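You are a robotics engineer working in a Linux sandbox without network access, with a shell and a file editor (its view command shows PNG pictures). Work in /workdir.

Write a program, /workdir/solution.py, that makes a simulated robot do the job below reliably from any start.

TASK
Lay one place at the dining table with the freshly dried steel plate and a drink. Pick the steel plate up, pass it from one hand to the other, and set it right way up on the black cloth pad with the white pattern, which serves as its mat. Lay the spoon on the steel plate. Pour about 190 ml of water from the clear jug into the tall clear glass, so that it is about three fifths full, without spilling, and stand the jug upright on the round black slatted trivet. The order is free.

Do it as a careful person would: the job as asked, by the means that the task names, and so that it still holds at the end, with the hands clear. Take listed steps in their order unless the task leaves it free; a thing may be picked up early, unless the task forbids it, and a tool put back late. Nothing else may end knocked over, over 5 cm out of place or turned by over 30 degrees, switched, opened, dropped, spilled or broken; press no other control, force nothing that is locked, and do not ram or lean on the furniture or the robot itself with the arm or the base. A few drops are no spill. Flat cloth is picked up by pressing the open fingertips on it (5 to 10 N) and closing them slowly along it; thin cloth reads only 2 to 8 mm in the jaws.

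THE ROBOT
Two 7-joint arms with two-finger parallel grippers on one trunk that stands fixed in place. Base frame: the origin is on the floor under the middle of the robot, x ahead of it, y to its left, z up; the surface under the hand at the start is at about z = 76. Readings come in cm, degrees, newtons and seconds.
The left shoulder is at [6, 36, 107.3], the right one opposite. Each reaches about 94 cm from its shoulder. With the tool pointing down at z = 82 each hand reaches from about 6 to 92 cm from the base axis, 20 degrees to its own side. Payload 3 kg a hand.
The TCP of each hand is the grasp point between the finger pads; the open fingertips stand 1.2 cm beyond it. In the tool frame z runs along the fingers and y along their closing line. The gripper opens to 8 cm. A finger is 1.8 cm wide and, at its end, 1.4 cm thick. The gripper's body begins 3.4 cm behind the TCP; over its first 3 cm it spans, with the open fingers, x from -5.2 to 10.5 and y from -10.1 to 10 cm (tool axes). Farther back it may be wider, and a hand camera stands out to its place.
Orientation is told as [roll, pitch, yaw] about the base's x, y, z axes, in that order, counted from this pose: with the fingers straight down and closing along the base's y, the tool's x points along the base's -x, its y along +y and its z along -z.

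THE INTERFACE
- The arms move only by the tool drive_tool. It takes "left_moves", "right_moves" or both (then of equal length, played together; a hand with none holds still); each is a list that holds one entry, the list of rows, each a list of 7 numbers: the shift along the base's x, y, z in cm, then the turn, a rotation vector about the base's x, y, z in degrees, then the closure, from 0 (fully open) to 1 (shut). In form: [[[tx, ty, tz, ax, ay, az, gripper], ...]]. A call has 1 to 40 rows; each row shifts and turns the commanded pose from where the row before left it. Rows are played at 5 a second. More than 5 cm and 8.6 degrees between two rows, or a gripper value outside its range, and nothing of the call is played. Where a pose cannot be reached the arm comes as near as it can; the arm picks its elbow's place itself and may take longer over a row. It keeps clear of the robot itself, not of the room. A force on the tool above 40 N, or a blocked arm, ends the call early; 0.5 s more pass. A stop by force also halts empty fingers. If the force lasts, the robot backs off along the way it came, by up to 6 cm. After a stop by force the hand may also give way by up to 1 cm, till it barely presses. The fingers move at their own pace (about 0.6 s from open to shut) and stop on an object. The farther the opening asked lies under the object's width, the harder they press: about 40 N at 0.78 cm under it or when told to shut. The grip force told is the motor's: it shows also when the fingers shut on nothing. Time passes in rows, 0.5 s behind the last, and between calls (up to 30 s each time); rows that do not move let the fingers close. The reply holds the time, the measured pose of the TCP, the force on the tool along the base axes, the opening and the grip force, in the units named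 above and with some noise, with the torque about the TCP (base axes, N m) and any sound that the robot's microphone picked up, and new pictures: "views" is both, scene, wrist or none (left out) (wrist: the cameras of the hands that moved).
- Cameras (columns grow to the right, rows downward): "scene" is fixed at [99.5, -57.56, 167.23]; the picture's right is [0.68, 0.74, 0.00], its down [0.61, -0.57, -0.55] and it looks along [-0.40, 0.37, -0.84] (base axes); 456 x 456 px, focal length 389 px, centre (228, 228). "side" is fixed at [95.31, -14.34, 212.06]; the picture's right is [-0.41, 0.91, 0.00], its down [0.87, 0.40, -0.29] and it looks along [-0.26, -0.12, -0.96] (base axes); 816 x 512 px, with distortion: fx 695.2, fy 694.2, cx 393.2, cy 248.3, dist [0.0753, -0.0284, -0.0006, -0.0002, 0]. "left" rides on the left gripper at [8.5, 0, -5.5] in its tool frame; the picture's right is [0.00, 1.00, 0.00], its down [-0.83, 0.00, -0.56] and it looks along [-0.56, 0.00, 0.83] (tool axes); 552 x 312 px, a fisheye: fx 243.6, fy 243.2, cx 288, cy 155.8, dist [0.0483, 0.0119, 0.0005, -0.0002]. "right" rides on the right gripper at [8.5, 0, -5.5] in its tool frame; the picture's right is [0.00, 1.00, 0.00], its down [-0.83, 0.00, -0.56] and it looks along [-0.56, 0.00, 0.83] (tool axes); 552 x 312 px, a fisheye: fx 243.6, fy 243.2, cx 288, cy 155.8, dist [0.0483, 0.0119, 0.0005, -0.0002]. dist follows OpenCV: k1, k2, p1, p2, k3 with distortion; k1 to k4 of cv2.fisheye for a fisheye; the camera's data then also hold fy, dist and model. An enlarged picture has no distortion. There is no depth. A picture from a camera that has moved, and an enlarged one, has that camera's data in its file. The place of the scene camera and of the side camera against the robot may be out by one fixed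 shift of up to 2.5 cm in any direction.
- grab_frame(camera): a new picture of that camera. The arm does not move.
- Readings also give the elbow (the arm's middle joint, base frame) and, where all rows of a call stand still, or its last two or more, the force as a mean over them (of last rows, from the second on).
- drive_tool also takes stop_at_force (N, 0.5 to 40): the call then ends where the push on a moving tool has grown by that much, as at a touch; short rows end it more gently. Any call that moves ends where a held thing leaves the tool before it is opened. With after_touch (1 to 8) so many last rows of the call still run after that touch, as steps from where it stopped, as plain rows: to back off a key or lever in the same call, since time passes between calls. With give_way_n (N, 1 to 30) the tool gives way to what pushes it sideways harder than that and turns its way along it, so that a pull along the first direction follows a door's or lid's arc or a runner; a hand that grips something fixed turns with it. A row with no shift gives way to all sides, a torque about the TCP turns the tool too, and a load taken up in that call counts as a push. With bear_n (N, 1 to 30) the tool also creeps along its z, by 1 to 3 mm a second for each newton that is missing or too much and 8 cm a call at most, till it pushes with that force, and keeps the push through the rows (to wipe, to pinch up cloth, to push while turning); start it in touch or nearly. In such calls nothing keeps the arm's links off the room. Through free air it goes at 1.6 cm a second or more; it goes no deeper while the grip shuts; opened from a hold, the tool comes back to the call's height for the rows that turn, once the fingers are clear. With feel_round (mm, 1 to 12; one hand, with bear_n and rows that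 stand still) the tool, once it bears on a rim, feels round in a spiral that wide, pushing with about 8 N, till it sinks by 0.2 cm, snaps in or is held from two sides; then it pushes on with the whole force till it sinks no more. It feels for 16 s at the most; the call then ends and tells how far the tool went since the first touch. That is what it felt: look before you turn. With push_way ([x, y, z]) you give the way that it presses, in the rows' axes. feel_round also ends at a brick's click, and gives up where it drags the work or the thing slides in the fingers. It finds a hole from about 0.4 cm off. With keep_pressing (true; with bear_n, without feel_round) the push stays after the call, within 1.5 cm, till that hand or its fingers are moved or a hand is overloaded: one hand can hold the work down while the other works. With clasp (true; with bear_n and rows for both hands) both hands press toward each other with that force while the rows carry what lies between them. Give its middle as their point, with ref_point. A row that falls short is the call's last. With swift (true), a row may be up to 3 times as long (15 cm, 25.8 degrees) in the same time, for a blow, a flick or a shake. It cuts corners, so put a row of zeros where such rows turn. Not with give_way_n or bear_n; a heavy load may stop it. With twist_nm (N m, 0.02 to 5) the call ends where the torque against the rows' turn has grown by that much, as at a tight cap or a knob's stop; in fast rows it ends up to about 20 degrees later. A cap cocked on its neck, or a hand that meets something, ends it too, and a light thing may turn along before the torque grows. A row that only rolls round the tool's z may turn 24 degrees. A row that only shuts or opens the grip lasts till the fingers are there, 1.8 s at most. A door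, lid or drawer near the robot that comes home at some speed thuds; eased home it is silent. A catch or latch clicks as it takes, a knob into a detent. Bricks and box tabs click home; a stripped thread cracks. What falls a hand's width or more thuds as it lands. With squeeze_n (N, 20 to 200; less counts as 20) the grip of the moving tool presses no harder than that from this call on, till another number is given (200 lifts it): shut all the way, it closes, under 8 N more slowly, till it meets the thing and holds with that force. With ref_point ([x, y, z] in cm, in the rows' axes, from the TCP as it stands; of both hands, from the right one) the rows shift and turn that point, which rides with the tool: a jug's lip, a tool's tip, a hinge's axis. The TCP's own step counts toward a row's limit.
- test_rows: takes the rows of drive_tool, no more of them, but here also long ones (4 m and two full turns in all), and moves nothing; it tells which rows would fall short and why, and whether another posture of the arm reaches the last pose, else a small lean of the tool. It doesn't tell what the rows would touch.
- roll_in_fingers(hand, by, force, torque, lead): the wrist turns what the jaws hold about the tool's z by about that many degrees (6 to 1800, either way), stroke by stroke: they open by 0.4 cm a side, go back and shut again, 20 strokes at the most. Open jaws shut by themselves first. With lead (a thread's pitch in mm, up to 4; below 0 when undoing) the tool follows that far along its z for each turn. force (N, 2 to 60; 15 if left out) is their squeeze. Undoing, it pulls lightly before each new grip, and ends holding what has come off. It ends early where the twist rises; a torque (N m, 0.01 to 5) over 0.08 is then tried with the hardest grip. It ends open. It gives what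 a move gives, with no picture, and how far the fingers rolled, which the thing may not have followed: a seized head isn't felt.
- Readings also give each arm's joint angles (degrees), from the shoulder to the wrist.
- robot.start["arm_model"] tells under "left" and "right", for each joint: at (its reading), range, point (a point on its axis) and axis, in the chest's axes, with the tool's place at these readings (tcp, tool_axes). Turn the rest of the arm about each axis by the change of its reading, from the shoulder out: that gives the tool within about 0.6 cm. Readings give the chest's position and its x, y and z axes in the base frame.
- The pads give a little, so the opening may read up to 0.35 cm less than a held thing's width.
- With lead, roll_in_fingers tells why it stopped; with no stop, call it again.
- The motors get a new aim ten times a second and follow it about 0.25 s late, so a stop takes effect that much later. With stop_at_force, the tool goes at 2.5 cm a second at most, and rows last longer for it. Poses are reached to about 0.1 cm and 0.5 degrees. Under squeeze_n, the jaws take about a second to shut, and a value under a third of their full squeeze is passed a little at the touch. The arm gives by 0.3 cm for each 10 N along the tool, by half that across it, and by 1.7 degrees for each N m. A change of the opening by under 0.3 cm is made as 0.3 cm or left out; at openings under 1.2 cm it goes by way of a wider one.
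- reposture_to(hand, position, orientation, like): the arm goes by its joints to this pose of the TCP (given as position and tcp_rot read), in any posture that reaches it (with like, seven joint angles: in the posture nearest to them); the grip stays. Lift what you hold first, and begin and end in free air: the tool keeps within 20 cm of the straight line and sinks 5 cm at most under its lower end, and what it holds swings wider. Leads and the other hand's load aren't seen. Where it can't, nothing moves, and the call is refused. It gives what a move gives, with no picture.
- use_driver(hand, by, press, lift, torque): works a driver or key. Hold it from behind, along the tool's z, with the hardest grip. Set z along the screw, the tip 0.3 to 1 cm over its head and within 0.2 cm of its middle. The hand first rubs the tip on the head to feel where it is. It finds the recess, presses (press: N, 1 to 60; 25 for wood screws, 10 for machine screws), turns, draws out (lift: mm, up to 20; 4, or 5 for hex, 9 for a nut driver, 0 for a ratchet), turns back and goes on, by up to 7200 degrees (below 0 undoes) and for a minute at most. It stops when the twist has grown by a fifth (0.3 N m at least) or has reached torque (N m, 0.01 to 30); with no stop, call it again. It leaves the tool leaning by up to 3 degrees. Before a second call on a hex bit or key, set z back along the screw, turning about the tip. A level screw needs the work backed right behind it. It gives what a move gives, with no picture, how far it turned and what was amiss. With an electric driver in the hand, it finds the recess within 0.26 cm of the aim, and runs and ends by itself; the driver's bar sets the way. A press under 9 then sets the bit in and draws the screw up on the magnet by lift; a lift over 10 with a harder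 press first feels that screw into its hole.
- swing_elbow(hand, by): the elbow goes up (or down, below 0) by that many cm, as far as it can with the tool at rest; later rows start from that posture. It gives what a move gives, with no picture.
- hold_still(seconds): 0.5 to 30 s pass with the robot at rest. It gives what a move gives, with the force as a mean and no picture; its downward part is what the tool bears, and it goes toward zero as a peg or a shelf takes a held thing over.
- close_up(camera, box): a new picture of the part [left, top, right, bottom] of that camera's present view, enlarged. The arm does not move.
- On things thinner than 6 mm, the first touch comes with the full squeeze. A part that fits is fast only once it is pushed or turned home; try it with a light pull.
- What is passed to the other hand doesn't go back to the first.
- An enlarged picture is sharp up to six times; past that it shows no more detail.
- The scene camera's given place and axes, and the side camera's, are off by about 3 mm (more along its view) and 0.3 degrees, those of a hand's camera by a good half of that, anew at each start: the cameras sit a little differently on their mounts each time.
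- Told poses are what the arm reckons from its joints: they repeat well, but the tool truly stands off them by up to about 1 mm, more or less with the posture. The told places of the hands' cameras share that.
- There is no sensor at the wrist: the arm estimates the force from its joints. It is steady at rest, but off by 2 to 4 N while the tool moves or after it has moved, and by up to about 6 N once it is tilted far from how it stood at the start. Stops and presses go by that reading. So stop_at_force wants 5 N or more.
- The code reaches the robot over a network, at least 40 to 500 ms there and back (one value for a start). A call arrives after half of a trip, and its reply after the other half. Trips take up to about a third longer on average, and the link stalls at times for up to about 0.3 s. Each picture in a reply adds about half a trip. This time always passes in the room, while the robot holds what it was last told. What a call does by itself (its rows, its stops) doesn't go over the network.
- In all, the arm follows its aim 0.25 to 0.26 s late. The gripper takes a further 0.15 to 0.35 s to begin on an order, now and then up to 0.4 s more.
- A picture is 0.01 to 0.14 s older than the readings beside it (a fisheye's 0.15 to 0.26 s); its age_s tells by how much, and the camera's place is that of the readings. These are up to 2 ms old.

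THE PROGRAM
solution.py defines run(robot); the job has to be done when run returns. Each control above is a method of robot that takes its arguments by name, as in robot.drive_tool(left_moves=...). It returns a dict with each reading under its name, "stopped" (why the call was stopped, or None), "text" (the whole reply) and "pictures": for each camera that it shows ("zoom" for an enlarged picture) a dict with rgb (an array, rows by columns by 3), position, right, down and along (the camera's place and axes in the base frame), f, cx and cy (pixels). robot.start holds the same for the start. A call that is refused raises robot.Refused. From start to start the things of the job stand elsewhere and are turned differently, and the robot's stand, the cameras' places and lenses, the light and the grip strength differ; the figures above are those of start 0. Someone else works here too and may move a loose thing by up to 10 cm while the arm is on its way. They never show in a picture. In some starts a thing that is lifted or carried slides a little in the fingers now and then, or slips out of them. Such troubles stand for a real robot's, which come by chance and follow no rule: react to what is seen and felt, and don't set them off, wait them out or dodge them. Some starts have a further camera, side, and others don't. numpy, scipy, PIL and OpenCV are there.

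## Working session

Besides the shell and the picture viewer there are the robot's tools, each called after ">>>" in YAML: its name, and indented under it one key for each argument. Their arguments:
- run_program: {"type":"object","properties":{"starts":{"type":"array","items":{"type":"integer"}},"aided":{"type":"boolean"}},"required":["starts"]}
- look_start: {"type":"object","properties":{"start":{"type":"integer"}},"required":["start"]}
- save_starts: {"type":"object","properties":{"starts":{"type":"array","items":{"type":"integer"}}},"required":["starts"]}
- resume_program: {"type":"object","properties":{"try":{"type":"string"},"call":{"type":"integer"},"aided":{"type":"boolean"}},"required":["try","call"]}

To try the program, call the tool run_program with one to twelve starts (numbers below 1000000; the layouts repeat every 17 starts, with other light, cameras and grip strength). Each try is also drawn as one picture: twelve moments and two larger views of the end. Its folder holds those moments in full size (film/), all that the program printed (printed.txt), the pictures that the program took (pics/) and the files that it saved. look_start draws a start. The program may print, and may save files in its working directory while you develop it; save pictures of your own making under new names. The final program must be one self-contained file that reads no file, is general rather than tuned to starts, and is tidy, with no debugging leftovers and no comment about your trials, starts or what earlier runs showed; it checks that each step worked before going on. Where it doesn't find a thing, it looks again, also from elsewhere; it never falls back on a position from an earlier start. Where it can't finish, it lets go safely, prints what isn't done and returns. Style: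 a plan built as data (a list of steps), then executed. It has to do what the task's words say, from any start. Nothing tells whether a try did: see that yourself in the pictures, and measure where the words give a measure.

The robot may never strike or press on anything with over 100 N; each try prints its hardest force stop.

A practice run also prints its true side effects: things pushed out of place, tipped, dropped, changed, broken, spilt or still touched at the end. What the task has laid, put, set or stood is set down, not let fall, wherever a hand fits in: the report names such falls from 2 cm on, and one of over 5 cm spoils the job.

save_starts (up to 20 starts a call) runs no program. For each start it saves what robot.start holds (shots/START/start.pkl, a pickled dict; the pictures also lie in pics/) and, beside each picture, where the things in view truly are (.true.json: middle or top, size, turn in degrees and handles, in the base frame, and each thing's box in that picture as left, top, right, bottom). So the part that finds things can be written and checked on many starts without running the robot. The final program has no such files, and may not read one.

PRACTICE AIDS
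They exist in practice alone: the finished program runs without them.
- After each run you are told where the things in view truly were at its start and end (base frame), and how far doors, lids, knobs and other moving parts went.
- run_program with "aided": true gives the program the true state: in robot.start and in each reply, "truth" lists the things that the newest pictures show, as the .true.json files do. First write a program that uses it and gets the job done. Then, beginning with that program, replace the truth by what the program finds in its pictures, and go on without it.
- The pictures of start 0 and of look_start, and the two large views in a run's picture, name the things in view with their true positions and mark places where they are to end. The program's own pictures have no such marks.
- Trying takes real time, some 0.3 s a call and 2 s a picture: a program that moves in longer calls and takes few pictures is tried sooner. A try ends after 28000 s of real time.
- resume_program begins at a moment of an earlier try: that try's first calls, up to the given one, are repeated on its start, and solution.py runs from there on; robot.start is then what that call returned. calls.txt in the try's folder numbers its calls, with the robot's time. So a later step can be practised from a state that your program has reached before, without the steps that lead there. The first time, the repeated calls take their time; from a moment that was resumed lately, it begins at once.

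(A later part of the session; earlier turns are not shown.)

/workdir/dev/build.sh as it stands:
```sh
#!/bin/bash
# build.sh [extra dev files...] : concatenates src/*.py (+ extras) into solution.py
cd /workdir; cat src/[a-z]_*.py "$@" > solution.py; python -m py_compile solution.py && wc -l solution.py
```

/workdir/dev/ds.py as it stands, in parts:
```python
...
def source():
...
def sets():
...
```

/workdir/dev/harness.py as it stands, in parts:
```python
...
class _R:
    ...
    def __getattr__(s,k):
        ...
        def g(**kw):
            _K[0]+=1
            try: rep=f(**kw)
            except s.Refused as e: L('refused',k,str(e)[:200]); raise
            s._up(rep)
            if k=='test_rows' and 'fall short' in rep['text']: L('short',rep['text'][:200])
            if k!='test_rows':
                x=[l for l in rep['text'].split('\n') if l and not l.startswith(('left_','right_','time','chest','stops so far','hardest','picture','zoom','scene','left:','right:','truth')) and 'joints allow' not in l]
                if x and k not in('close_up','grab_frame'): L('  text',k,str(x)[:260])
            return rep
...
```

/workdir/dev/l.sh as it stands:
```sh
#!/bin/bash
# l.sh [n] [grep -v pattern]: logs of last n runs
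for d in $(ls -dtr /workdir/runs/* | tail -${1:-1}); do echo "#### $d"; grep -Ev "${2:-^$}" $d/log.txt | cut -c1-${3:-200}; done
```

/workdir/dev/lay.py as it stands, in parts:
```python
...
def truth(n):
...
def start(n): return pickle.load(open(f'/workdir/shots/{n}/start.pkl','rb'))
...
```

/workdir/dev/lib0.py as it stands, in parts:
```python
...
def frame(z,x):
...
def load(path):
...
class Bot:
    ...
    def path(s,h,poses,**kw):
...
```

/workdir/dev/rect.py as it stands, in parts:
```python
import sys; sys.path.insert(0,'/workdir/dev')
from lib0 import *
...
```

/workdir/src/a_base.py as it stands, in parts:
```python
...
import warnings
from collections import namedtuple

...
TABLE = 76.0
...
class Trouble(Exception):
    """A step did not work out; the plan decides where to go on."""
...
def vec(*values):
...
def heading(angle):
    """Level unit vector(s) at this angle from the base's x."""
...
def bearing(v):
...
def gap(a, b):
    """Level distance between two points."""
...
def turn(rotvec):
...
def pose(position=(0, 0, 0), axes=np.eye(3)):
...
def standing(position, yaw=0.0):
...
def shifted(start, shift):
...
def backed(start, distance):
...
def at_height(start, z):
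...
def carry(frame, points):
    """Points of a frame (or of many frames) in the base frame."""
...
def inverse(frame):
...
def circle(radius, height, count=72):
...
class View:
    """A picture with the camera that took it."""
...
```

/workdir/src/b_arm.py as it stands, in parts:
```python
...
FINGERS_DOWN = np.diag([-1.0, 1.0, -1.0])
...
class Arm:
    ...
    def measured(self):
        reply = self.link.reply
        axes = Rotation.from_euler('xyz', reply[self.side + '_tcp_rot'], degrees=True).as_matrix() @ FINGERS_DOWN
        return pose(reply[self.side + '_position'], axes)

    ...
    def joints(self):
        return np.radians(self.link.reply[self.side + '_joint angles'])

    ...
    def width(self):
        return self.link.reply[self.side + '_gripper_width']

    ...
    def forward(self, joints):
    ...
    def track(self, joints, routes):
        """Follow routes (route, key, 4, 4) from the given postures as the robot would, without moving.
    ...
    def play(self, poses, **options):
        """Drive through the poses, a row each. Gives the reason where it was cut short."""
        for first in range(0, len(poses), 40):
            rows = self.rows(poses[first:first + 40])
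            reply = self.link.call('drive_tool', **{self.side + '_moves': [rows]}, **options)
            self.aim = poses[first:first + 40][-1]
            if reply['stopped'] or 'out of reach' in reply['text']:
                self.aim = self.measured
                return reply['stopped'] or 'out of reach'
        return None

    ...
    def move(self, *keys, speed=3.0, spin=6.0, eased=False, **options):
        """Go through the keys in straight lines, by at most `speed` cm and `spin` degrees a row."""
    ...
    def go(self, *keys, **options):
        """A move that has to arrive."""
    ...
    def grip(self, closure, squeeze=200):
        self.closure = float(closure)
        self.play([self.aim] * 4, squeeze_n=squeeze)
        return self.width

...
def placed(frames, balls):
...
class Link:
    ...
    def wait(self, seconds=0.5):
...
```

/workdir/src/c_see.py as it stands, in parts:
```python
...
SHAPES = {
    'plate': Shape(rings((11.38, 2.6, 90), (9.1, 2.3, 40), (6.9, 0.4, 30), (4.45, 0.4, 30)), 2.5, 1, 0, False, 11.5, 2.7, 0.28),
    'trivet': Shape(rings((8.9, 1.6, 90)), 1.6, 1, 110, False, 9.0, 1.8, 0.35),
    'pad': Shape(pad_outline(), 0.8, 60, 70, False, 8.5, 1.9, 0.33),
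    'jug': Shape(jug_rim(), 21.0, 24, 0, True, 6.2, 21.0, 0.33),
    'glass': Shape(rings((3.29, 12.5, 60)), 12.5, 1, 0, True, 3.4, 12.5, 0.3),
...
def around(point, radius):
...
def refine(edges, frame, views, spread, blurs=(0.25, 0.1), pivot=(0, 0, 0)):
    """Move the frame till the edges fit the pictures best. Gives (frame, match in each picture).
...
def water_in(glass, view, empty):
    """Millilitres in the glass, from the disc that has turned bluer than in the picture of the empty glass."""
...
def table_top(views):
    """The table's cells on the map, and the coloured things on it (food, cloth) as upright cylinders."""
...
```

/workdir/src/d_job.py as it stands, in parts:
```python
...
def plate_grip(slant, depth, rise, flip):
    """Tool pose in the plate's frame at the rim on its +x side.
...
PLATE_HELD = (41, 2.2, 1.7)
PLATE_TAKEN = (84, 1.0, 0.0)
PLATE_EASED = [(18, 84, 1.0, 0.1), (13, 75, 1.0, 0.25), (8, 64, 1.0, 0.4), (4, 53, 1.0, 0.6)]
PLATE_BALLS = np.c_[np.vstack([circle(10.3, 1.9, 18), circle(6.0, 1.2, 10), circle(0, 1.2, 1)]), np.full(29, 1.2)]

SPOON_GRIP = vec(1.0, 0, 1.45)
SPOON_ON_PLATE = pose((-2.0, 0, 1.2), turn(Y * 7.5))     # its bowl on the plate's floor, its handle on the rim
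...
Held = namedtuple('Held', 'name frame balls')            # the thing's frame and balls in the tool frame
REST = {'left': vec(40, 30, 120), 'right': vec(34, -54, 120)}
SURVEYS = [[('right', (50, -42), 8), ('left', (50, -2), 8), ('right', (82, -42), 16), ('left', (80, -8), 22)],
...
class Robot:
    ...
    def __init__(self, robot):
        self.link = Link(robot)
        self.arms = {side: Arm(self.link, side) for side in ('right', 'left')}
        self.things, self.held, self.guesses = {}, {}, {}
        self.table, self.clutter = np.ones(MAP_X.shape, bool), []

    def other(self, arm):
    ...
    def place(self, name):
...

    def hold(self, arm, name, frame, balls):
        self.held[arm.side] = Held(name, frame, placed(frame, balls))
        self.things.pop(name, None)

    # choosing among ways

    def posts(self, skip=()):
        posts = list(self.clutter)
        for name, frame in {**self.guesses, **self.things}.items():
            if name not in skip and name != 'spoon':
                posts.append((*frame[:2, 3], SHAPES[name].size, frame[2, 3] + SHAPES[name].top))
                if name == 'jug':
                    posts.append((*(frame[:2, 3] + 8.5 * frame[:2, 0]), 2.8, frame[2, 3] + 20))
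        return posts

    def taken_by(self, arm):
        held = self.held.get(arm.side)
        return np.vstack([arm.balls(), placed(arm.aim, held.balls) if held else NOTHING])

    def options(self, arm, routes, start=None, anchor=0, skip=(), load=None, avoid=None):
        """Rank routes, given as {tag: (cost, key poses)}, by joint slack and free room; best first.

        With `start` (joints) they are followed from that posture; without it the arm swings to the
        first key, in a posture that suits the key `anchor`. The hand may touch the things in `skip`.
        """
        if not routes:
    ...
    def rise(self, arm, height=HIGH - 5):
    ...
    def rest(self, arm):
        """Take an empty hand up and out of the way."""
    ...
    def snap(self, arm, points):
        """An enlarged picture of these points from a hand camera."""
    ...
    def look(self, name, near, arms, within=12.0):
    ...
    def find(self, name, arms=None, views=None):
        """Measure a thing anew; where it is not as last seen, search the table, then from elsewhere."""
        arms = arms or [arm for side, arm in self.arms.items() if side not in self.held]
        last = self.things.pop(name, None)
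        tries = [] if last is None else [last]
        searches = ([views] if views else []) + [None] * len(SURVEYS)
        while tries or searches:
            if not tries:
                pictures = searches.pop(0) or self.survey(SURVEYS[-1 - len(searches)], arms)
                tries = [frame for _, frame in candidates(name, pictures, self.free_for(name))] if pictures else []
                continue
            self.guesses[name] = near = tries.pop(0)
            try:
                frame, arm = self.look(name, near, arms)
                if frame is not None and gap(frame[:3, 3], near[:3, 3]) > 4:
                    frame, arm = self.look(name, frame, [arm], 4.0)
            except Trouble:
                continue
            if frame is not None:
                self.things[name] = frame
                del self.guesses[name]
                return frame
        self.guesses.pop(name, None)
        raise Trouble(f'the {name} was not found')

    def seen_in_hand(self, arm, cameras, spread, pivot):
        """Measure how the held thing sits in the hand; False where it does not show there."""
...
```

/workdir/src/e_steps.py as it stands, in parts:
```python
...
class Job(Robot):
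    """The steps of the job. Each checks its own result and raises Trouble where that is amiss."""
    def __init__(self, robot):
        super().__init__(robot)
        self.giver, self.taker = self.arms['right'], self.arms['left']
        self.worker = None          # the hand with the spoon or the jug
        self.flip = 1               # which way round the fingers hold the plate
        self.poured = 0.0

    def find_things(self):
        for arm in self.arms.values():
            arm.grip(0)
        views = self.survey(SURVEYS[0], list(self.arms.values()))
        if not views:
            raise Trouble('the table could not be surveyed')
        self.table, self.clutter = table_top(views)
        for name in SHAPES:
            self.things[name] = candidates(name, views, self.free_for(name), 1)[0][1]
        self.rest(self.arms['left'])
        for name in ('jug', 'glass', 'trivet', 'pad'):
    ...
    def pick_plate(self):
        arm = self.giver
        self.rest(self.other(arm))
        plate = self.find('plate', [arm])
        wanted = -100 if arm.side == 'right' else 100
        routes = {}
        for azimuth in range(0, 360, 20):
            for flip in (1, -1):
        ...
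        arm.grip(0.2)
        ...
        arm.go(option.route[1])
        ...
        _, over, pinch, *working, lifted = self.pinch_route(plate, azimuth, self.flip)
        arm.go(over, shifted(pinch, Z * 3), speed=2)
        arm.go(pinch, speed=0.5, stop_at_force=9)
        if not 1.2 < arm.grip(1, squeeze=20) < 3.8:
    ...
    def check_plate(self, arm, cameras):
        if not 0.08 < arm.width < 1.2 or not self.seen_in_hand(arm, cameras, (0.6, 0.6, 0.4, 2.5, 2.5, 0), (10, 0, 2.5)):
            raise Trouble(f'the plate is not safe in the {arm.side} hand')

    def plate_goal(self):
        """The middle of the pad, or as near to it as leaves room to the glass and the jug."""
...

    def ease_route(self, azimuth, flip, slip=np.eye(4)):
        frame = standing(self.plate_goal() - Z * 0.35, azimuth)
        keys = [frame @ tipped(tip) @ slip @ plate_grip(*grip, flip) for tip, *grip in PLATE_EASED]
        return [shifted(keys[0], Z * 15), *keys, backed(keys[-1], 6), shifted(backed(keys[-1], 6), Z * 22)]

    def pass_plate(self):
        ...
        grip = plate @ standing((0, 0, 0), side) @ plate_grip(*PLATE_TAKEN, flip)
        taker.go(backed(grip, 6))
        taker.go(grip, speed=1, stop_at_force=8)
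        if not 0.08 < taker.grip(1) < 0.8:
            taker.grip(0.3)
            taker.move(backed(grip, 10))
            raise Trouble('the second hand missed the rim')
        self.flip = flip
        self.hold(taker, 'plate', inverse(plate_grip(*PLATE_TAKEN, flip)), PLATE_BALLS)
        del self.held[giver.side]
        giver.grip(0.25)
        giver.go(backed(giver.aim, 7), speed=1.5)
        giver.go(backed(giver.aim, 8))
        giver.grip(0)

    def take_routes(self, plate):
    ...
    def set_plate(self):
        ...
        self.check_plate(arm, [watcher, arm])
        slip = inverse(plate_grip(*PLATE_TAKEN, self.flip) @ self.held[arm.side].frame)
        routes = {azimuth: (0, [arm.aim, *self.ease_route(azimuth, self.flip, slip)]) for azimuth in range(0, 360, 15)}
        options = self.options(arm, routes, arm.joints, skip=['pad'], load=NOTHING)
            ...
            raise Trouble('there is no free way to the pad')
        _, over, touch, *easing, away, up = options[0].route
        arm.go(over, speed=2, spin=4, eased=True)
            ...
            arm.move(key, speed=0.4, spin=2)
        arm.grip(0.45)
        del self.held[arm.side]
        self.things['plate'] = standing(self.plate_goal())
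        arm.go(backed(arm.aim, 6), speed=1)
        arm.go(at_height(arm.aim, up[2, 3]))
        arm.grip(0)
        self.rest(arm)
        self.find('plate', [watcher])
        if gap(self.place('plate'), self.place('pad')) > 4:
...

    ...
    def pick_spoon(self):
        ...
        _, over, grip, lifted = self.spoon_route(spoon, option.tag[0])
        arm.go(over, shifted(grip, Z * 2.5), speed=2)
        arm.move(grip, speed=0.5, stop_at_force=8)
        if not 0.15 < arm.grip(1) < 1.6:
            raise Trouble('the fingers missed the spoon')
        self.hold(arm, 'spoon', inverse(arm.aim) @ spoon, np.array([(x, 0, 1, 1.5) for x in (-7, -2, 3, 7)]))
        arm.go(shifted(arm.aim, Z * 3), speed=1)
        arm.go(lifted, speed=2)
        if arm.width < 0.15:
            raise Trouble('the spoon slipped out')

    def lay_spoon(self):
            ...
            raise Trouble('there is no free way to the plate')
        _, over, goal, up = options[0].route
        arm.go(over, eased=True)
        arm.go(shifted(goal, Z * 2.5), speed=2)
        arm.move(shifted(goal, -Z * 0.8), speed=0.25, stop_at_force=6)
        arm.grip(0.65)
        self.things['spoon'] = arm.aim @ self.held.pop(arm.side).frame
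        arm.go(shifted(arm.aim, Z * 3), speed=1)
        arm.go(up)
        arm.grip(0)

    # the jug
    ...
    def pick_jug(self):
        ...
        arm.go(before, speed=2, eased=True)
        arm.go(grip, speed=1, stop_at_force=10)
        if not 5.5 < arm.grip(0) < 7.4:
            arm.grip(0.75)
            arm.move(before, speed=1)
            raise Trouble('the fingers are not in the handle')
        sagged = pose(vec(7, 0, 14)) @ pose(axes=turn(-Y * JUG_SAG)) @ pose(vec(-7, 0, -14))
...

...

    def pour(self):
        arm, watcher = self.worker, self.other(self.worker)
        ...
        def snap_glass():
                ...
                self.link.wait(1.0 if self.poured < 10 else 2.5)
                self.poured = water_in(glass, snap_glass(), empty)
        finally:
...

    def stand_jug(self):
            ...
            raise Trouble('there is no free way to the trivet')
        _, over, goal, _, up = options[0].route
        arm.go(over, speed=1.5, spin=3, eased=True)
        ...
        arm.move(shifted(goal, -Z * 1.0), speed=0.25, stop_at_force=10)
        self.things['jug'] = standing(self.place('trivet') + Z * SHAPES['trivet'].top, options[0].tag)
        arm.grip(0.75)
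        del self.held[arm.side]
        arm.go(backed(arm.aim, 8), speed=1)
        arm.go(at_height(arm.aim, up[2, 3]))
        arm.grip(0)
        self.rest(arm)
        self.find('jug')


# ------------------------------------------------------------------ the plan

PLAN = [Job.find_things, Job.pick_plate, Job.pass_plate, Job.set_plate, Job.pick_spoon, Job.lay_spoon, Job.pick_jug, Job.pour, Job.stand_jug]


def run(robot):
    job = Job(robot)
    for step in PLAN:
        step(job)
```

View /tmp/v/a.png

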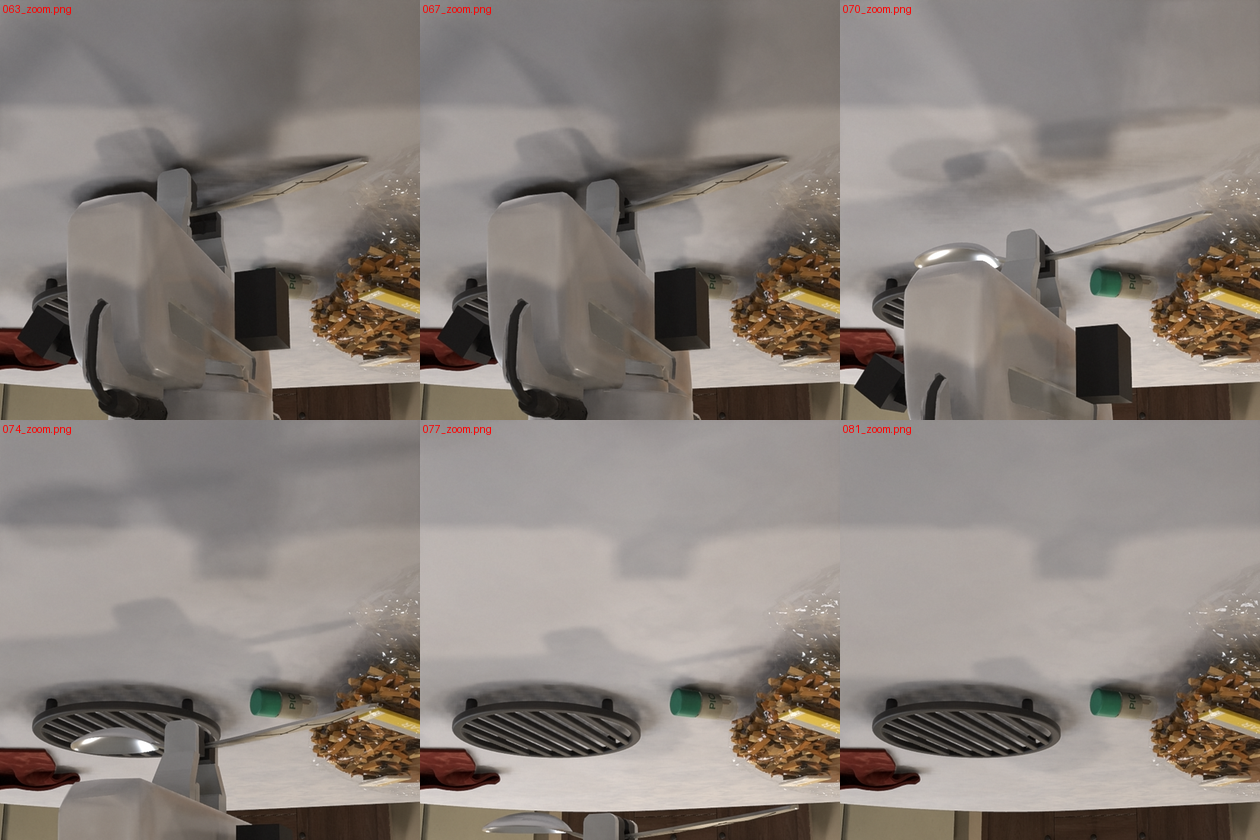

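```bash
cd /workdir && python - <<'EOF'
import re
p='src/d_job.py'; s=open(p).read()
s=s.replace("""PLATE_BALLS =""","""PLATE_LOWERED = [(15, *PLATE_HELD), (11, *PLATE_HELD), (7, *PLATE_HELD)]     # where it is set down as it was picked up
PLATE_BALLS =""",1)
s=s.replace("SPOON_GRIP = vec(1.0, 0, 1.45)","SPOON_GRIP = vec(-0.2, 0, 1.3)\nSPOON_BALLS = np.array([(x, 0, 1, 1.5) for x in (-7, -2, 3, 7)])")
s=s.replace("""REST = {""","""Grasp = namedtuple('Grasp', 'narrowest widest loose back')   # openings that mean a hold; closure and way back to let go
GRASPS = {'plate': Grasp(0.08, 1.2, 0.4, 6), 'spoon': Grasp(0.15, 1.6, 0.65, 3), 'jug': Grasp(5.3, 7.5, 0.75, 8)}
SUPPORTS = {'plate': ('pad', 1.85), 'jug': ('trivet', 1.8)}  # what a thing may stand on, and how high
REST = {""",1)
s=s.replace("""        self.things, self.held, self.guesses = {}, {}, {}
""","""        self.things, self.guesses = {}, {}       # frames of the things on the table
        self.held, self.busy = {}, {}            # for each side: what the hand holds, and what its fingers are at
""",1)
s=s.replace("""    def hold(self, arm, name, frame, balls):
        self.held[arm.side] = Held(name, frame, placed(frame, balls))
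        self.things.pop(name, None)
""","""    def hold(self, arm, name, frame, balls):
        self.held[arm.side] = Held(name, frame, placed(frame, balls))
        self.things.pop(name, None)

    def grips(self, arm):
        grasp = GRASPS[self.busy[arm.side]]
        return grasp.narrowest < arm.width < grasp.widest

    def settled(self, name, frame):
        \"\"\"The frame upright, at the height of what the thing stands on there.\"\"\"
        support, height = SUPPORTS.get(name, (None, 0))
        if support not in self.things or gap(frame[:3, 3], self.place(support)) > 6:
            height = 0
        return standing((*frame[:2, 3], TABLE + height), bearing(frame[:3, 0]))

    def let_go(self, arm):
        \"\"\"Loosen the fingers, draw them out and go up.\"\"\"
        grasp, held = GRASPS[self.busy.pop(arm.side)], self.held.pop(arm.side, None)
        if held and not any(other.name == held.name for other in self.held.values()):
            self.things[held.name] = self.settled(held.name, arm.aim @ held.frame)
        arm.grip(grasp.loose)
        arm.move(backed(arm.aim, grasp.back), speed=1)
        self.rise(arm)
        arm.grip(0)
""",1)
s=s.replace("""            self.guesses[name] = near = tries.pop(0)
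""","""            self.guesses[name] = near = self.settled(name, tries.pop(0))
""",1)
s=s.replace("frame, arm = self.look(name, frame, [arm], 4.0)","frame, arm = self.look(name, self.settled(name, frame), [arm], 4.0)")
open(p,'w').write(s)

p='src/e_steps.py'; s=open(p).read()
s=s.replace("""        self.flip = 1 ""","""        self.easing = PLATE_LOWERED  # how the plate is set down from the present grip
        self.flip = 1 """,1)
s=s.replace("""        self.poured = 0.0
""","""        self.poured = 0.0
        self.facts = set()          # the results of the plan's steps that hold now

    def recover(self):
        \"\"\"After trouble: a hand that holds nothing lets go and draws back.\"\"\"
        self.link.wait()
        for side, arm in self.arms.items():
            arm.aim = arm.measured
            if side in self.busy and not (side in self.held and self.grips(arm)):
                self.let_go(arm)
        self.facts -= {f'{name} held' for name in GRASPS if name not in [held.name for held in self.held.values()]}
""",1)
s=s.replace("""        arm = self.giver
        self.rest(self.other(arm))""","""        arm = self.taker if 'plate passed' in self.facts else self.giver
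        self.rest(self.other(arm))""",1)
s=s.replace("""        arm.go(over, shifted(pinch, Z * 3), speed=2)
""","""        self.busy[arm.side], self.easing = 'plate', PLATE_LOWERED
        arm.go(over, shifted(pinch, Z * 3), speed=2)
""",1)
s=s.replace("""        if not 0.08 < arm.width < 1.2 or not self.seen_in_hand(arm, cameras, (0.6, 0.6, 0.4, 2.5, 2.5, 0), (10, 0, 2.5)):
            raise Trouble(f'the plate is not safe in the {arm.side} hand')
""","""        if not self.grips(arm):
            raise Trouble(f'the plate has left the {arm.side} hand')
        self.seen_in_hand(arm, cameras, (0.6, 0.6, 0.4, 2.5, 2.5, 0), (10, 0, 2.5))
""",1)
s=s.replace("""    def ease_route(self, azimuth, flip, slip=np.eye(4)):""","""    def ease_route(self, azimuth, flip, easing=PLATE_EASED, slip=np.eye(4)):""",1)
s=s.replace("for tip, *grip in PLATE_EASED]","for tip, *grip in easing]",1)
s=s.replace("""        taker.go(backed(grip, 6))
        taker.go(grip, speed=1, stop_at_force=8)
        if not 0.08 < taker.grip(1) < 0.8:
            taker.grip(0.3)
            taker.move(backed(grip, 10))
            raise Trouble('the second hand missed the rim')
        self.flip = flip
        self.hold(taker, 'plate', inverse(plate_grip(*PLATE_TAKEN, flip)), PLATE_BALLS)
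        del self.held[giver.side]
        giver.grip(0.25)
        giver.go(backed(giver.aim, 7), speed=1.5)
        giver.go(backed(giver.aim, 8))
        giver.grip(0)
""","""        taker.go(backed(grip, 6))
        self.busy[taker.side] = 'plate'
        taker.go(grip, speed=1, stop_at_force=8)
        taker.grip(1)
        if not self.grips(taker):
            raise Trouble('the second hand missed the rim')
        self.flip, self.easing = flip, PLATE_EASED
        self.hold(taker, 'plate', inverse(plate_grip(*PLATE_TAKEN, flip)), PLATE_BALLS)
        self.let_go(giver)
""",1)
s=s.replace("""        slip = inverse(plate_grip(*PLATE_TAKEN, self.flip) @ self.held[arm.side].frame)
        routes = {azimuth: (0, [arm.aim, *self.ease_route(azimuth, self.flip, slip)]) for azimuth in range(0, 360, 15)}""",
"""        slip = inverse(plate_grip(*self.easing[0][1:], self.flip) @ self.held[arm.side].frame)
        routes = {azimuth: (0, [arm.aim, *self.ease_route(azimuth, self.flip, self.easing, slip)]) for azimuth in range(0, 360, 15)}""",1)
s=s.replace("""        arm.grip(0.45)
        del self.held[arm.side]
        self.things['plate'] = standing(self.plate_goal())
        arm.go(backed(arm.aim, 6), speed=1)
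        arm.go(at_height(arm.aim, up[2, 3]))
        arm.grip(0)
        self.rest(arm)
""","""        self.let_go(arm)
        self.things['plate'] = standing(self.plate_goal())
        self.rest(arm)
""",1)
s=s.replace("_, over, touch, *easing, away, up = options[0].route","_, over, touch, *easing, _, _ = options[0].route")
s=s.replace("""        arm.go(over, shifted(grip, Z * 2.5), speed=2)
        arm.move(grip, speed=0.5, stop_at_force=8)
        if not 0.15 < arm.grip(1) < 1.6:
            raise Trouble('the fingers missed the spoon')
        self.hold(arm, 'spoon', inverse(arm.aim) @ spoon, np.array([(x, 0, 1, 1.5) for x in (-7, -2, 3, 7)]))
""","""        self.busy[arm.side] = 'spoon'
        arm.go(over, shifted(grip, Z * 2.5), speed=2)
        if arm.move(grip, speed=0.4, stop_at_force=7):
            arm.move(shifted(arm.aim, Z * 0.1))
        arm.grip(1)
        if not self.grips(arm):
            raise Trouble('the fingers missed the spoon')
        self.hold(arm, 'spoon', inverse(arm.aim) @ spoon, SPOON_BALLS)
""",1)
s=s.replace("        if arm.width < 0.15:\n","        if not self.grips(arm):\n",1)
s=s.replace("""        _, over, goal, up = options[0].route
        arm.go(over, eased=True)""","""        _, over, goal, _ = options[0].route
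        arm.go(over, eased=True)""",1)
s=s.replace("""        arm.grip(0.65)
        self.things['spoon'] = arm.aim @ self.held.pop(arm.side).frame
        arm.go(shifted(arm.aim, Z * 3), speed=1)
        arm.go(up)
        arm.grip(0)
""","""        laid = arm.aim @ self.held[arm.side].frame
        self.let_go(arm)
        view = self.snap(arm, carry(laid, circle(12, 0, 12)))
        spoon, (match,) = refine(SHAPES['spoon'].edges, laid, [view], (0.6, 0.5, 0.2, 0, 1.5, 4), (0.5, 0.25, 0.1))
        self.things['spoon'] = spoon
""",1)
s=s.replace("""        arm.go(grip, speed=1, stop_at_force=10)
        if not 5.5 < arm.grip(0) < 7.4:
            arm.grip(0.75)
            arm.move(before, speed=1)
            raise""","""        self.busy[arm.side] = 'jug'
        arm.go(grip, speed=1, stop_at_force=10)
        arm.grip(0)
        if not self.grips(arm):
            raise""",1)
s=s.replace("""        self.things['jug'] = standing(self.place('trivet') + Z * SHAPES['trivet'].top, options[0].tag)
        arm.grip(0.75)
        del self.held[arm.side]
        arm.go(backed(arm.aim, 8), speed=1)
        arm.go(at_height(arm.aim, up[2, 3]))
        arm.grip(0)
        self.rest(arm)
        self.find('jug')
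""","""        self.let_go(arm)
        self.rest(arm)
        self.find('jug')
        if gap(self.place('jug'), self.place('trivet')) > 3:
            raise Trouble('the jug is off the trivet')
""",1)
s=s.replace("_, over, goal, _, up = options[0].route","_, over, goal, _, _ = options[0].route")
s=s[:s.index("# ------------------------------------------------------------------ the plan")]+'''# ------------------------------------------------------------------ the plan

# A step is due when all that it needs holds, and neither its result nor the goal that it serves does.
Step = namedtuple('Step', 'action needs result goal tries')
PLAN = [
    Step(Job.find_things, [], 'things found', 'things found', 2),
    Step(Job.pick_plate, ['things found'], 'plate held', 'plate on its mat', 6),
    Step(Job.pass_plate, ['plate held'], 'plate passed', 'plate passed', 5),
    Step(Job.set_plate, ['plate held', 'plate passed'], 'plate on its mat', 'plate on its mat', 4),
    Step(Job.pick_spoon, ['plate on its mat'], 'spoon held', 'spoon on the plate', 6),
    Step(Job.lay_spoon, ['spoon held'], 'spoon on the plate', 'spoon on the plate', 5),
    Step(Job.pick_jug, ['things found'], 'jug held', 'jug on the trivet', 5),
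    Step(Job.pour, ['jug held'], 'glass filled', 'glass filled', 4),
    Step(Job.stand_jug, ['jug held'], 'jug on the trivet', 'jug on the trivet', 4),
]


def run(robot):
    job, tried = Job(robot), Counter()
    while True:
        due = [step for step in PLAN if job.facts.issuperset(step.needs) and job.facts.isdisjoint([step.result, step.goal])
               and tried[step.result] < step.tries]
        if not due:
            break
        step = due[0]
        tried[step.result] += 1
        try:
            step.action(job)
            job.facts.add(step.result)
        except (Trouble, robot.Refused) as trouble:
            print(f'{step.action.__name__}: {trouble}')
            job.recover()
    missing = [step.goal for step in PLAN if step.result == step.goal and step.goal not in job.facts]
    print('Not done: ' + ', '.join(missing) if missing else f'The place is laid, with {job.poured:.0f} ml in the glass.')
'''
open(p,'w').write(s)
p='src/a_base.py'; s=open(p).read()
s=s.replace("from collections import namedtuple","from collections import Counter, namedtuple")
open(p,'w').write(s)
EOF
dev/build.sh dev/harness.py
```

```text
1375 solution.py
```

>>> run_program:
  starts: [0]
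  aided: true

```text
start 0: the program ran to its end; ended at 305 s after 206 calls; force stops 0; side effects: none; picture: runs/020_start0/film.png
truly, at the start (base frame, cm): steel plate middle [53.5, -45.0, 77.4], turned -175.0 degrees; pot holder middle [48.5, -17.9, 76.9]; spoon middle [70.0, -2.0, 76.8], turned -90.0 degrees; water jug middle [78.0, -52.4, 86.5], turned -90.0 degrees; tall glass middle [80.4, -32.2, 82.3], turned -107.0 degrees; trivet middle [88.6, -17.2, 76.9], turned -178.0 degrees
truly, at the end (base frame, cm): steel plate middle [48.6, -18.1, 79.2], turned 178.0 degrees; pot holder middle [48.5, -17.9, 76.9]; spoon middle [46.9, -17.9, 79.8], turned 0.0 degrees; water jug middle [78.0, -52.4, 86.5], turned -90.0 degrees; tall glass middle [80.4, -32.2, 82.3], turned -107.0 degrees; trivet middle [88.6, -17.2, 76.9], turned -178.0 degrees
pick_jug: there is no free way to the jug's handle
pick_jug: there is no free way to the jug's handle
pick_jug: there is no free way to the jug's handle
pick_jug: there is no free way to the jug's handle
pick_jug: there is no free way to the jug's handle
Not done: glass filled, jug on the trivet
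```

```bash
cd /workdir && cat dev/ds.py dev/lay.py dev/t_see.py; dev/l.sh 1 | sed -n '/pick_spoon/,$p' | head -32; ls runs | tr '\n' ' '; ls runs/017_start9 runs/013* | head -40
```

```text
import glob,pickle,sys,numpy as np
sys.path.insert(0,'/workdir'); 
def source():
    ns={}; exec(compile(''.join(open(f).read() for f in sorted(glob.glob('/workdir/src/[a-z]_*.py'))),'src','exec'),ns); return ns
def sets():
    for f in sorted(glob.glob('/workdir/runs/01[37]_*/data.pkl'),key=lambda f:int(f.split('start')[1].split('/')[0])):
        yield int(f.split('start')[1].split('/')[0]),pickle.load(open(f,'rb'))
import json,glob,pickle,numpy as np
def truth(n):
    T={}
    for f in sorted(glob.glob(f'/workdir/shots/{n}/pics/*.true.json')):
        d=json.load(open(f))
        k=[v for v in d.values() if isinstance(v,list) and v and isinstance(v[0],dict)]
        for l in k:
            for t in l: T[t['name']]=t
    return T
def start(n): return pickle.load(open(f'/workdir/shots/{n}/start.pkl','rb'))
if __name__=='__main__':
    for n in range(20):
        T=truth(n); s=start(n)
        print(n,' '.join('%s(%.0f,%.0f%s)'%(k.split()[-1][:5],*T[k]['centre'][:2],',%d'%T[k]['yaw'] if k in('water jug','spoon') else '') for k in ['steel plate','pot holder','spoon','water jug','tall glass','trivet'] if k in T), np.round(s['left_position']),np.round(s['right_position']),np.round(s['pictures']['scene']['position']),np.round(s['chest position']), [k for k in T if k not in ['steel plate','pot holder','spoon','water jug','tall glass','trivet']])
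import sys,time; sys.path.insert(0,'dev'); from ds import *; from mont import mont
globals().update(source())
N={'plate':'steel plate','trivet':'trivet','pad':'pot holder','jug':'water jug','glass':'tall glass','spoon':'spoon'}
def tf(T,n):
    o=T[N[n]]; yaw=o.get('yaw',0); return vec(*o['centre'][:2],76)-(2.2*heading(yaw) if n=='jug' else 0),yaw
if __name__=='__main__':
  for n,d in sets():
    T=d[-1][2]; views=[View(p) for t,p,_,_ in d if t.startswith('survey_')]; t0=time.time(); s='%2d '%n
    top,cl=table_top(views)
    for name in N:
        c=candidates(name,views,top,2); P,yaw=tf(T,name)
        s+='%s %.2f/%.2f e%.1f%s| '%(name[:3],c[0][0],c[1][0],gap(c[0][1][:3,3],P),' y%d'%wrap(bearing(c[0][1][:3,0])-yaw) if name in('jug','spoon') else '')
    print(s,len(cl),'%.1fs'%(time.time()-t0))
    s='     '
    for name in N:
      for t,p,_,_ in d:
        if t=='look_'+N[name] or (t=='near_spoon' and name=='spoon'):
            P,yaw=tf(T,name); m,f=measure(name,View(p),P,8); s+='%s %.2f %+.1f%+.1f%s| '%(name[:3],m,*(f[:2,3]-P[:2]),' y%.1f'%wrap(bearing(f[:3,0])-yaw) if name in('jug','spoon') else '')
    print(s)
[100] == pick_spoon t 146.1 cpu 13
[104]  measure spoon 0.46 [70.  -2.4 76. ] yaw -90 err [-0.  -0.4] yaw -0.1 true z 76.8 tilt 0
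[105]   grip right 0.6 w 3.2 F 0.1 [0.3 0.5 0.7] z 113.1
[108]  way the spoon right (1, 0) merit 6.1 of 24 [  4.  39.  36.  71. -22.  77. -51.]
[111]  measure spoon 0.42 [70.  -2.1 76. ] yaw -90 err [ 0.  -0.1] yaw -0.0 true z 76.8 tilt 0
[114]   grip right 1 w 0.73 F 40.0 [0.6 1.2 0.4] z 77.2
[116] == lay_spoon t 172.8 cpu 17
[120]  measure plate 0.56 [ 48.8 -18.1  77.8] yaw 0 err [ 0.2 -0. ] yaw 0.0 true z 79.2 tilt 1
[125]   text drive_tool ["stopped in row 13 (right hand): the force on the tool changed by as much as was asked; the commanded pose now lies on the row's line, as far along as the tool got"]
[126]   grip right 0.65 w 2.81 F 0.2 [0.4 1.1 1.4] z 80.3
[129]   grip right 0 w 7.98 F 0.1 [0.9 0.7 1.3] z 107.9
[131]   refine [0.31] shift [ 0.2  0.1 -0.7] turn [-0.  -9.8 -0.3]
[131] == pick_jug t 199.9 cpu 18
[135]  measure glass 0.63 [ 80.4 -32.5  76. ] yaw 0 err [-0.  -0.3] yaw 0.0 true z 82.3 tilt 0
[139]  measure trivet 0.70 [ 88.6 -17.6  76. ] yaw 0 err [-0.  -0.4] yaw 0.0 true z 76.9 tilt 0
[143]  measure jug 0.62 [ 77.8 -50.3  76. ] yaw -91 err [-0.2 -0.1] yaw -0.6 true z 86.5 tilt 0
[145] TROUBLE there is no free way to the jug's handle
[146] == pick_jug t 222.4 cpu 20
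[150]  measure glass 0.64 [ 80.3 -32.5  76. ] yaw 0 err [-0.1 -0.3] yaw 0.0 true z 82.3 tilt 0
[154]  measure trivet 0.70 [ 88.6 -17.6  76. ] yaw 0 err [-0.  -0.4] yaw 0.0 true z 76.9 tilt 0
[158]  measure jug 0.62 [ 77.8 -50.4  76. ] yaw -91 err [-0.2 -0.2] yaw -0.6 true z 86.5 tilt 0
[160] TROUBLE there is no free way to the jug's handle
[161] == pick_jug t 242.2 cpu 22
[165]  measure glass 0.63 [ 80.4 -32.5  76. ] yaw 0 err [-0.  -0.3] yaw 0.0 true z 82.3 tilt 0
[169]  measure trivet 0.70 [ 88.6 -17.6  76. ] yaw 0 err [-0.  -0.4] yaw 0.0 true z 76.9 tilt 0
[173]  measure jug 0.62 [ 77.8 -50.3  76. ] yaw -90 err [-0.2 -0.1] yaw -0.4 true z 86.5 tilt 0
[175] TROUBLE there is no free way to the jug's handle
[176] == pick_jug t 264.2 cpu 23
[180]  measure glass 0.64 [ 80.3 -32.5  76. ] yaw 0 err [-0.1 -0.3] yaw 0.0 true z 82.3 tilt 0
[184]  measure trivet 0.70 [ 88.6 -17.6  76. ] yaw 0 err [-0.  -0.4] yaw 0.0 true z 76.9 tilt 0
[188]  measure jug 0.62 [ 77.8 -50.4  76. ] yaw -90 err [-0.2 -0.2] yaw -0.5 true z 86.5 tilt 0
[190] TROUBLE there is no free way to the jug's handle
002_start0 003_start0 004_start10 005_start0 006_start0 006_start17 006_start34 007_start0 008_start0 009_start0 009_start17 010_start0 010_start17 010_start34 011_start0 011_start17 011_start34 012_start2 013_start0 013_start1 013_start2 013_start3 013_start4 013_start5 013_start6 013_start7 013_start8 014_start6 015_start6 016_start0 017_start10 017_start11 017_start12 017_start13 017_start14 017_start15 017_start16 017_start23 017_start25 017_start9 018_start0 019_start0 019_start1 020_start0 runs/013_start0:
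calls.txt
data.pkl
film
film.png
pics
printed.txt
solution.py

runs/013_start1:
calls.txt
data.pkl
film
film.png
pics
printed.txt
solution.py

runs/013_start2:
calls.txt
data.pkl
film
film.png
pics
printed.txt
solution.py

runs/013_start3:
calls.txt
data.pkl
film
film.png
pics
printed.txt
solution.py

runs/013_start4:
calls.txt
data.pkl
film
```

```bash
cd /workdir && cat > dev/dry.py <<'EOF'
"""Dry run of the planner with own kinematics, perception = truth.  dry.py [layouts] [seed] """
import sys,time,os,copy; sys.path.insert(0,'/workdir/dev'); from ds import *; import lay
G=source(); globals().update(G)
np.set_printoptions(suppress=True,precision=1,linewidth=200)
N={'plate':'steel plate','trivet':'trivet','pad':'pot holder','jug':'water jug','glass':'tall glass','spoon':'spoon'}
def tf(T,n):
    o=T[N[n]]; yaw=o.get('yaw',0); return standing(vec(*o['centre'][:2],76)-(2.2*heading(yaw) if n=='jug' else 0),yaw)
def world():
    if not os.path.exists('/workdir/dev/world.pkl'):
        W={}
        for n,d in sets():
            top,cl=table_top([View(p) for t,p,_,_ in d if t.startswith('survey_')])
            W.setdefault(n%17,(top,cl,{k:tf(d[-1][2],k) for k in N}))
        pickle.dump(W,open('/workdir/dev/world.pkl','wb'))
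    return pickle.load(open('/workdir/dev/world.pkl','rb'))
class Fake:
    class Refused(Exception): pass
    def __init__(s,n): s.start=s.rep=lay.start(n); s.rep['stopped']=None; s.rep['text']=''; s.rows=0
    def put(s,side,q):
        a=s.job.arms[side]; T=a.forward(q[None])[0][0]; s.rep=dict(s.rep,text='',stopped=None)
        s.rep[side+'_joint angles']=np.degrees(q); s.rep[side+'_position']=T[:3,3]
        with warnings.catch_warnings():
            warnings.simplefilter('ignore'); s.rep[side+'_tcp_rot']=Rotation.from_matrix(T[:3,:3]@FINGERS_DOWN).as_euler('xyz',degrees=True)
        return s.rep
    def follow(s,k):
        side='left' if 'left_moves' in k else 'right'; a=s.job.arms[side]; keys=[a.aim]
        for r in k[side+'_moves'][0]: keys.append(pose(keys[-1][:3,3]+r[:3],turn(r[3:6])@keys[-1][:3,:3]))
        q,_,_,sl=a.track(a.joints[None],np.array(keys)[None]); return side,q[0,-1],sl[0],r[6]
    def drive_tool(s,**k):
        side,q,sl,c=s.follow(k); s.put(side,q); b=s.job.busy.get(side); s.rows+=len(k[side+'_moves'][0])
        w=8*(1-c)
        if c==1: w={'plate':2.5 if k.get('squeeze_n')==20 and side not in s.job.held else .3,'spoon':.7}.get(b,0)
        if c==0 and b=='jug': w=6.4
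        s.rep[side+'_gripper_width']=w
        if sl<0: s.rep['text']='out of reach'; print('   !! out of reach',side,round(sl),np.degrees(q).round())
        return s.rep
    def test_rows(s,**k): return {'text':'fall short' if s.follow(k)[2]<0 else ''}
    def reposture_to(s,hand,like,**k): return s.put(hand,np.radians(like))
    def hold_still(s,**k): return s.rep
def make(n,things=None,verbose=False):
    top,cl,T=W[n]; T=dict(things or T); fake=Fake(n)
    class J(G['Job0']):
        def __init__(s,r): super().__init__(r); fake.job=s; s.table,s.clutter=top,cl; s.things=dict(T); s.ways=[]
        def find_things(s): s.rest(s.arms['left'])
        def seen(s,name,arm,near,*a,**k): return near
        def seen_in_hand(s,*a,**k): return True
        def snap(s,*a,**k): return None
        def spoon_on_plate(s,arm,laid): return laid
        def water(s,*a,**k):
            a_=s.worker; s.most=max(getattr(s,'most',0),np.degrees(np.arccos((a_.aim@s.held[a_.side].frame)[2,2]))); return max(0,(s.most-73)*27)
        def swing_in(s,o,what):
            r=super().swing_in(o,what)
            if not what.startswith(('look','rest')): s.ways.append('%s:%s %s %.0f/%d'%(what.split()[-1],r.arm.side[0],r.tag,r.merit,len(o)))
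            return r
    return fake,J
W=world(); G['Job0']=G['Job']; PLAN0=list(G['PLAN'])
def perturb(n,seed):
    top,cl,T=W[n]; r=np.random.default_rng(seed*100+n); T=dict(T)
    while True:
        k=r.choice(['plate','jug','jug','glass','trivet','spoon','pad']); F=standing(T[k][:3,3]+heading(r.uniform(0,360))*r.uniform(4,10),bearing(T[k][:3,0])+r.uniform(-20,20)); p=F[:3,3]
        if all(gap(p,T[o][:3,3])>SHAPES[k].size+SHAPES[o].size*(.6 if o=='spoon' else 1)+1 for o in T if o!=k) and all(gap(p,c)>SHAPES[k].size*(.5 if k=='spoon' else 1)+2 for c in cl) and top[around(p,SHAPES[k].size*.5)].all():
            T[k]=F; return T,'%s->%s'%(k,p[:2])
def dry(n,seed=0,only=None):
    T,note=perturb(n,seed) if seed else (None,'')
    fake,J=make(n,T); G['Job']=J; t=time.time()
    G['PLAN'][:]=[p._replace(action=getattr(J,p.action.__name__),tries=min(p.tries,int(os.environ.get('TRIES',1)))) for p in PLAN0 if not only or p.action.__name__ in only]
    print('%2d'%n,note,end=' ')
    G['run'](fake); print('     ',' | '.join(fake.job.ways),'%.0fs'%(time.time()-t),flush=True); return fake
if __name__=='__main__':
    ns=range(17) if len(sys.argv)<2 or sys.argv[1]=='all' else map(int,sys.argv[1].split(','))
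    for n in ns:
        for seed in (map(int,sys.argv[2].split(',')) if len(sys.argv)>2 else [0]): dry(n,seed,os.environ.get('ONLY'))
EOF
python - <<'EOF'
p='/workdir/src/e_steps.py'; s=open(p).read()
s=s.replace("""        view = self.snap(arm, carry(laid, circle(12, 0, 12)))
        spoon, (match,) = refine(SHAPES['spoon'].edges, laid, [view], (0.6, 0.5, 0.2, 0, 1.5, 4), (0.5, 0.25, 0.1))
        self.things['spoon'] = spoon
""","""        self.things['spoon'] = self.spoon_on_plate(arm, laid)

    def spoon_on_plate(self, arm, laid):
        view = self.snap(arm, carry(laid, circle(12, 0, 12)))
        spoon, (match,) = refine(SHAPES['spoon'].edges, laid, [view], (0.6, 0.5, 0.2, 0, 1.5, 4), (0.5, 0.25, 0.1))
        return spoon
""")
s=s.replace("water_in(glass, snap_glass(), empty)","self.water(glass, snap_glass(), empty)")
s=s.replace("""    def pour(self):""","""    def water(self, glass, view, empty):
        return water_in(glass, view, empty)

    def pour(self):""")
open(p,'w').write(s)
EOF
export OMP_NUM_THREADS=1; time python dev/dry.py all 2>&1 | cut -c1-250
```

```text
 0  pick_jug: there is no free way to the jug's handle
Not done: glass filled, jug on the trivet
      plate:r (260, 1) 12/15 | plate:l (180, -1, 90) 11/6 | spoon:r (1, 210) 6/25 5s
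 1  pick_jug: there is no free way to the jug's handle
Not done: glass filled, jug on the trivet
      plate:r (260, 1) 12/10 | plate:l (180, -1, 90) 11/7 | spoon:l (-1, 210) 4/12 4s
 2  pick_jug: there is no free way to the jug's handle
Not done: glass filled, jug on the trivet
      plate:r (260, 1) 12/11 | plate:l (180, -1, 90) 11/5 | spoon:r (1, 0) 6/15 4s
 3  pick_spoon: there is no free way to the spoon
pick_jug: there is no free way to the jug's handle
Not done: spoon on the plate, glass filled, jug on the trivet
      plate:r (260, 1) 11/5 | plate:l (180, -1, 90) 11/7 4s
 4  pick_spoon: there is no free way to the spoon
pick_jug: there is no free way to the jug's handle
Not done: spoon on the plate, glass filled, jug on the trivet
      plate:r (300, 1) 10/8 | plate:l (180, -1, 60) 11/6 6s
 5  pick_jug: there is no free way to the jug's handle
Not done: glass filled, jug on the trivet
      plate:r (260, 1) 12/13 | plate:l (180, -1, 90) 11/5 | spoon:r (1, 0) 6/24 4s
 6  pick_spoon: there is no free way to the spoon
pick_jug: there is no free way to the jug's handle
Not done: spoon on the plate, glass filled, jug on the trivet
      plate:r (260, 1) 12/10 | plate:l (180, -1, 90) 11/8 4s
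 7  pick_jug: there is no free way to the jug's handle
Not done: glass filled, jug on the trivet
      plate:r (260, 1) 12/11 | plate:l (180, -1, 90) 11/5 | spoon:r (1, 0) 6/24 4s
 8  pick_spoon: there is no free way to the spoon
pick_jug: there is no free way to the jug's handle
Not done: spoon on the plate, glass filled, jug on the trivet
      plate:r (280, 1) 11/7 | plate:l (180, -1, 90) 11/6 4s
 9  pick_jug: there is no free way to the jug's handle
Not done: glass filled, jug on the trivet
      plate:r (260, 1) 12/13 | plate:l (180, -1, 90) 11/6 | spoon:r (1, 210) 6/25 6s
10  pick_jug: there is no free way to the jug's handle
Not done: glass filled, jug on the trivet
      plate:r (260, 1) 12/10 | plate:l (180, -1, 90) 11/6 | spoon:r (1, 210) 6/26 7s
11  pick_jug: there is no free way to the jug's handle
Not done: glass filled, jug on the trivet
      plate:r (280, 1) 11/5 | plate:l (180, -1, 60) 11/7 | spoon:r (1, 180) 8/15 4s
12  pick_spoon: there is no free way to the spoon
pick_jug: there is no free way to the jug's handle
Not done: spoon on the plate, glass filled, jug on the trivet
      plate:r (260, 1) 12/9 | plate:l (180, -1, 90) 11/7 4s
13  pick_jug: there is no free way to the jug's handle
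Not done: glass filled, jug on the trivet
      plate:r (260, 1) 12/11 | plate:l (180, -1, 90) 11/5 | spoon:r (1, 0) 6/15 5s
14  pick_jug: there is no free way to the jug's handle
Not done: glass filled, jug on the trivet
      plate:r (260, 1) 12/15 | plate:l (180, -1, 90) 11/5 | spoon:r (1, 0) 6/24 5s
15  pick_jug: there is no free way to the jug's handle
Not done: glass filled, jug on the trivet
      plate:r (260, 1) 12/10 | plate:l (180, -1, 90) 11/6 | spoon:r (1, 0) 7/20 5s
16  pick_jug: there is no free way to the jug's handle
Not done: glass filled, jug on the trivet
      plate:r (260, 1) 12/13 | plate:l (180, -1, 90) 11/5 | spoon:r (1, 0) 6/16 5s
real	1m26.182s
user	1m24.365s
sys	0m0.475s
```

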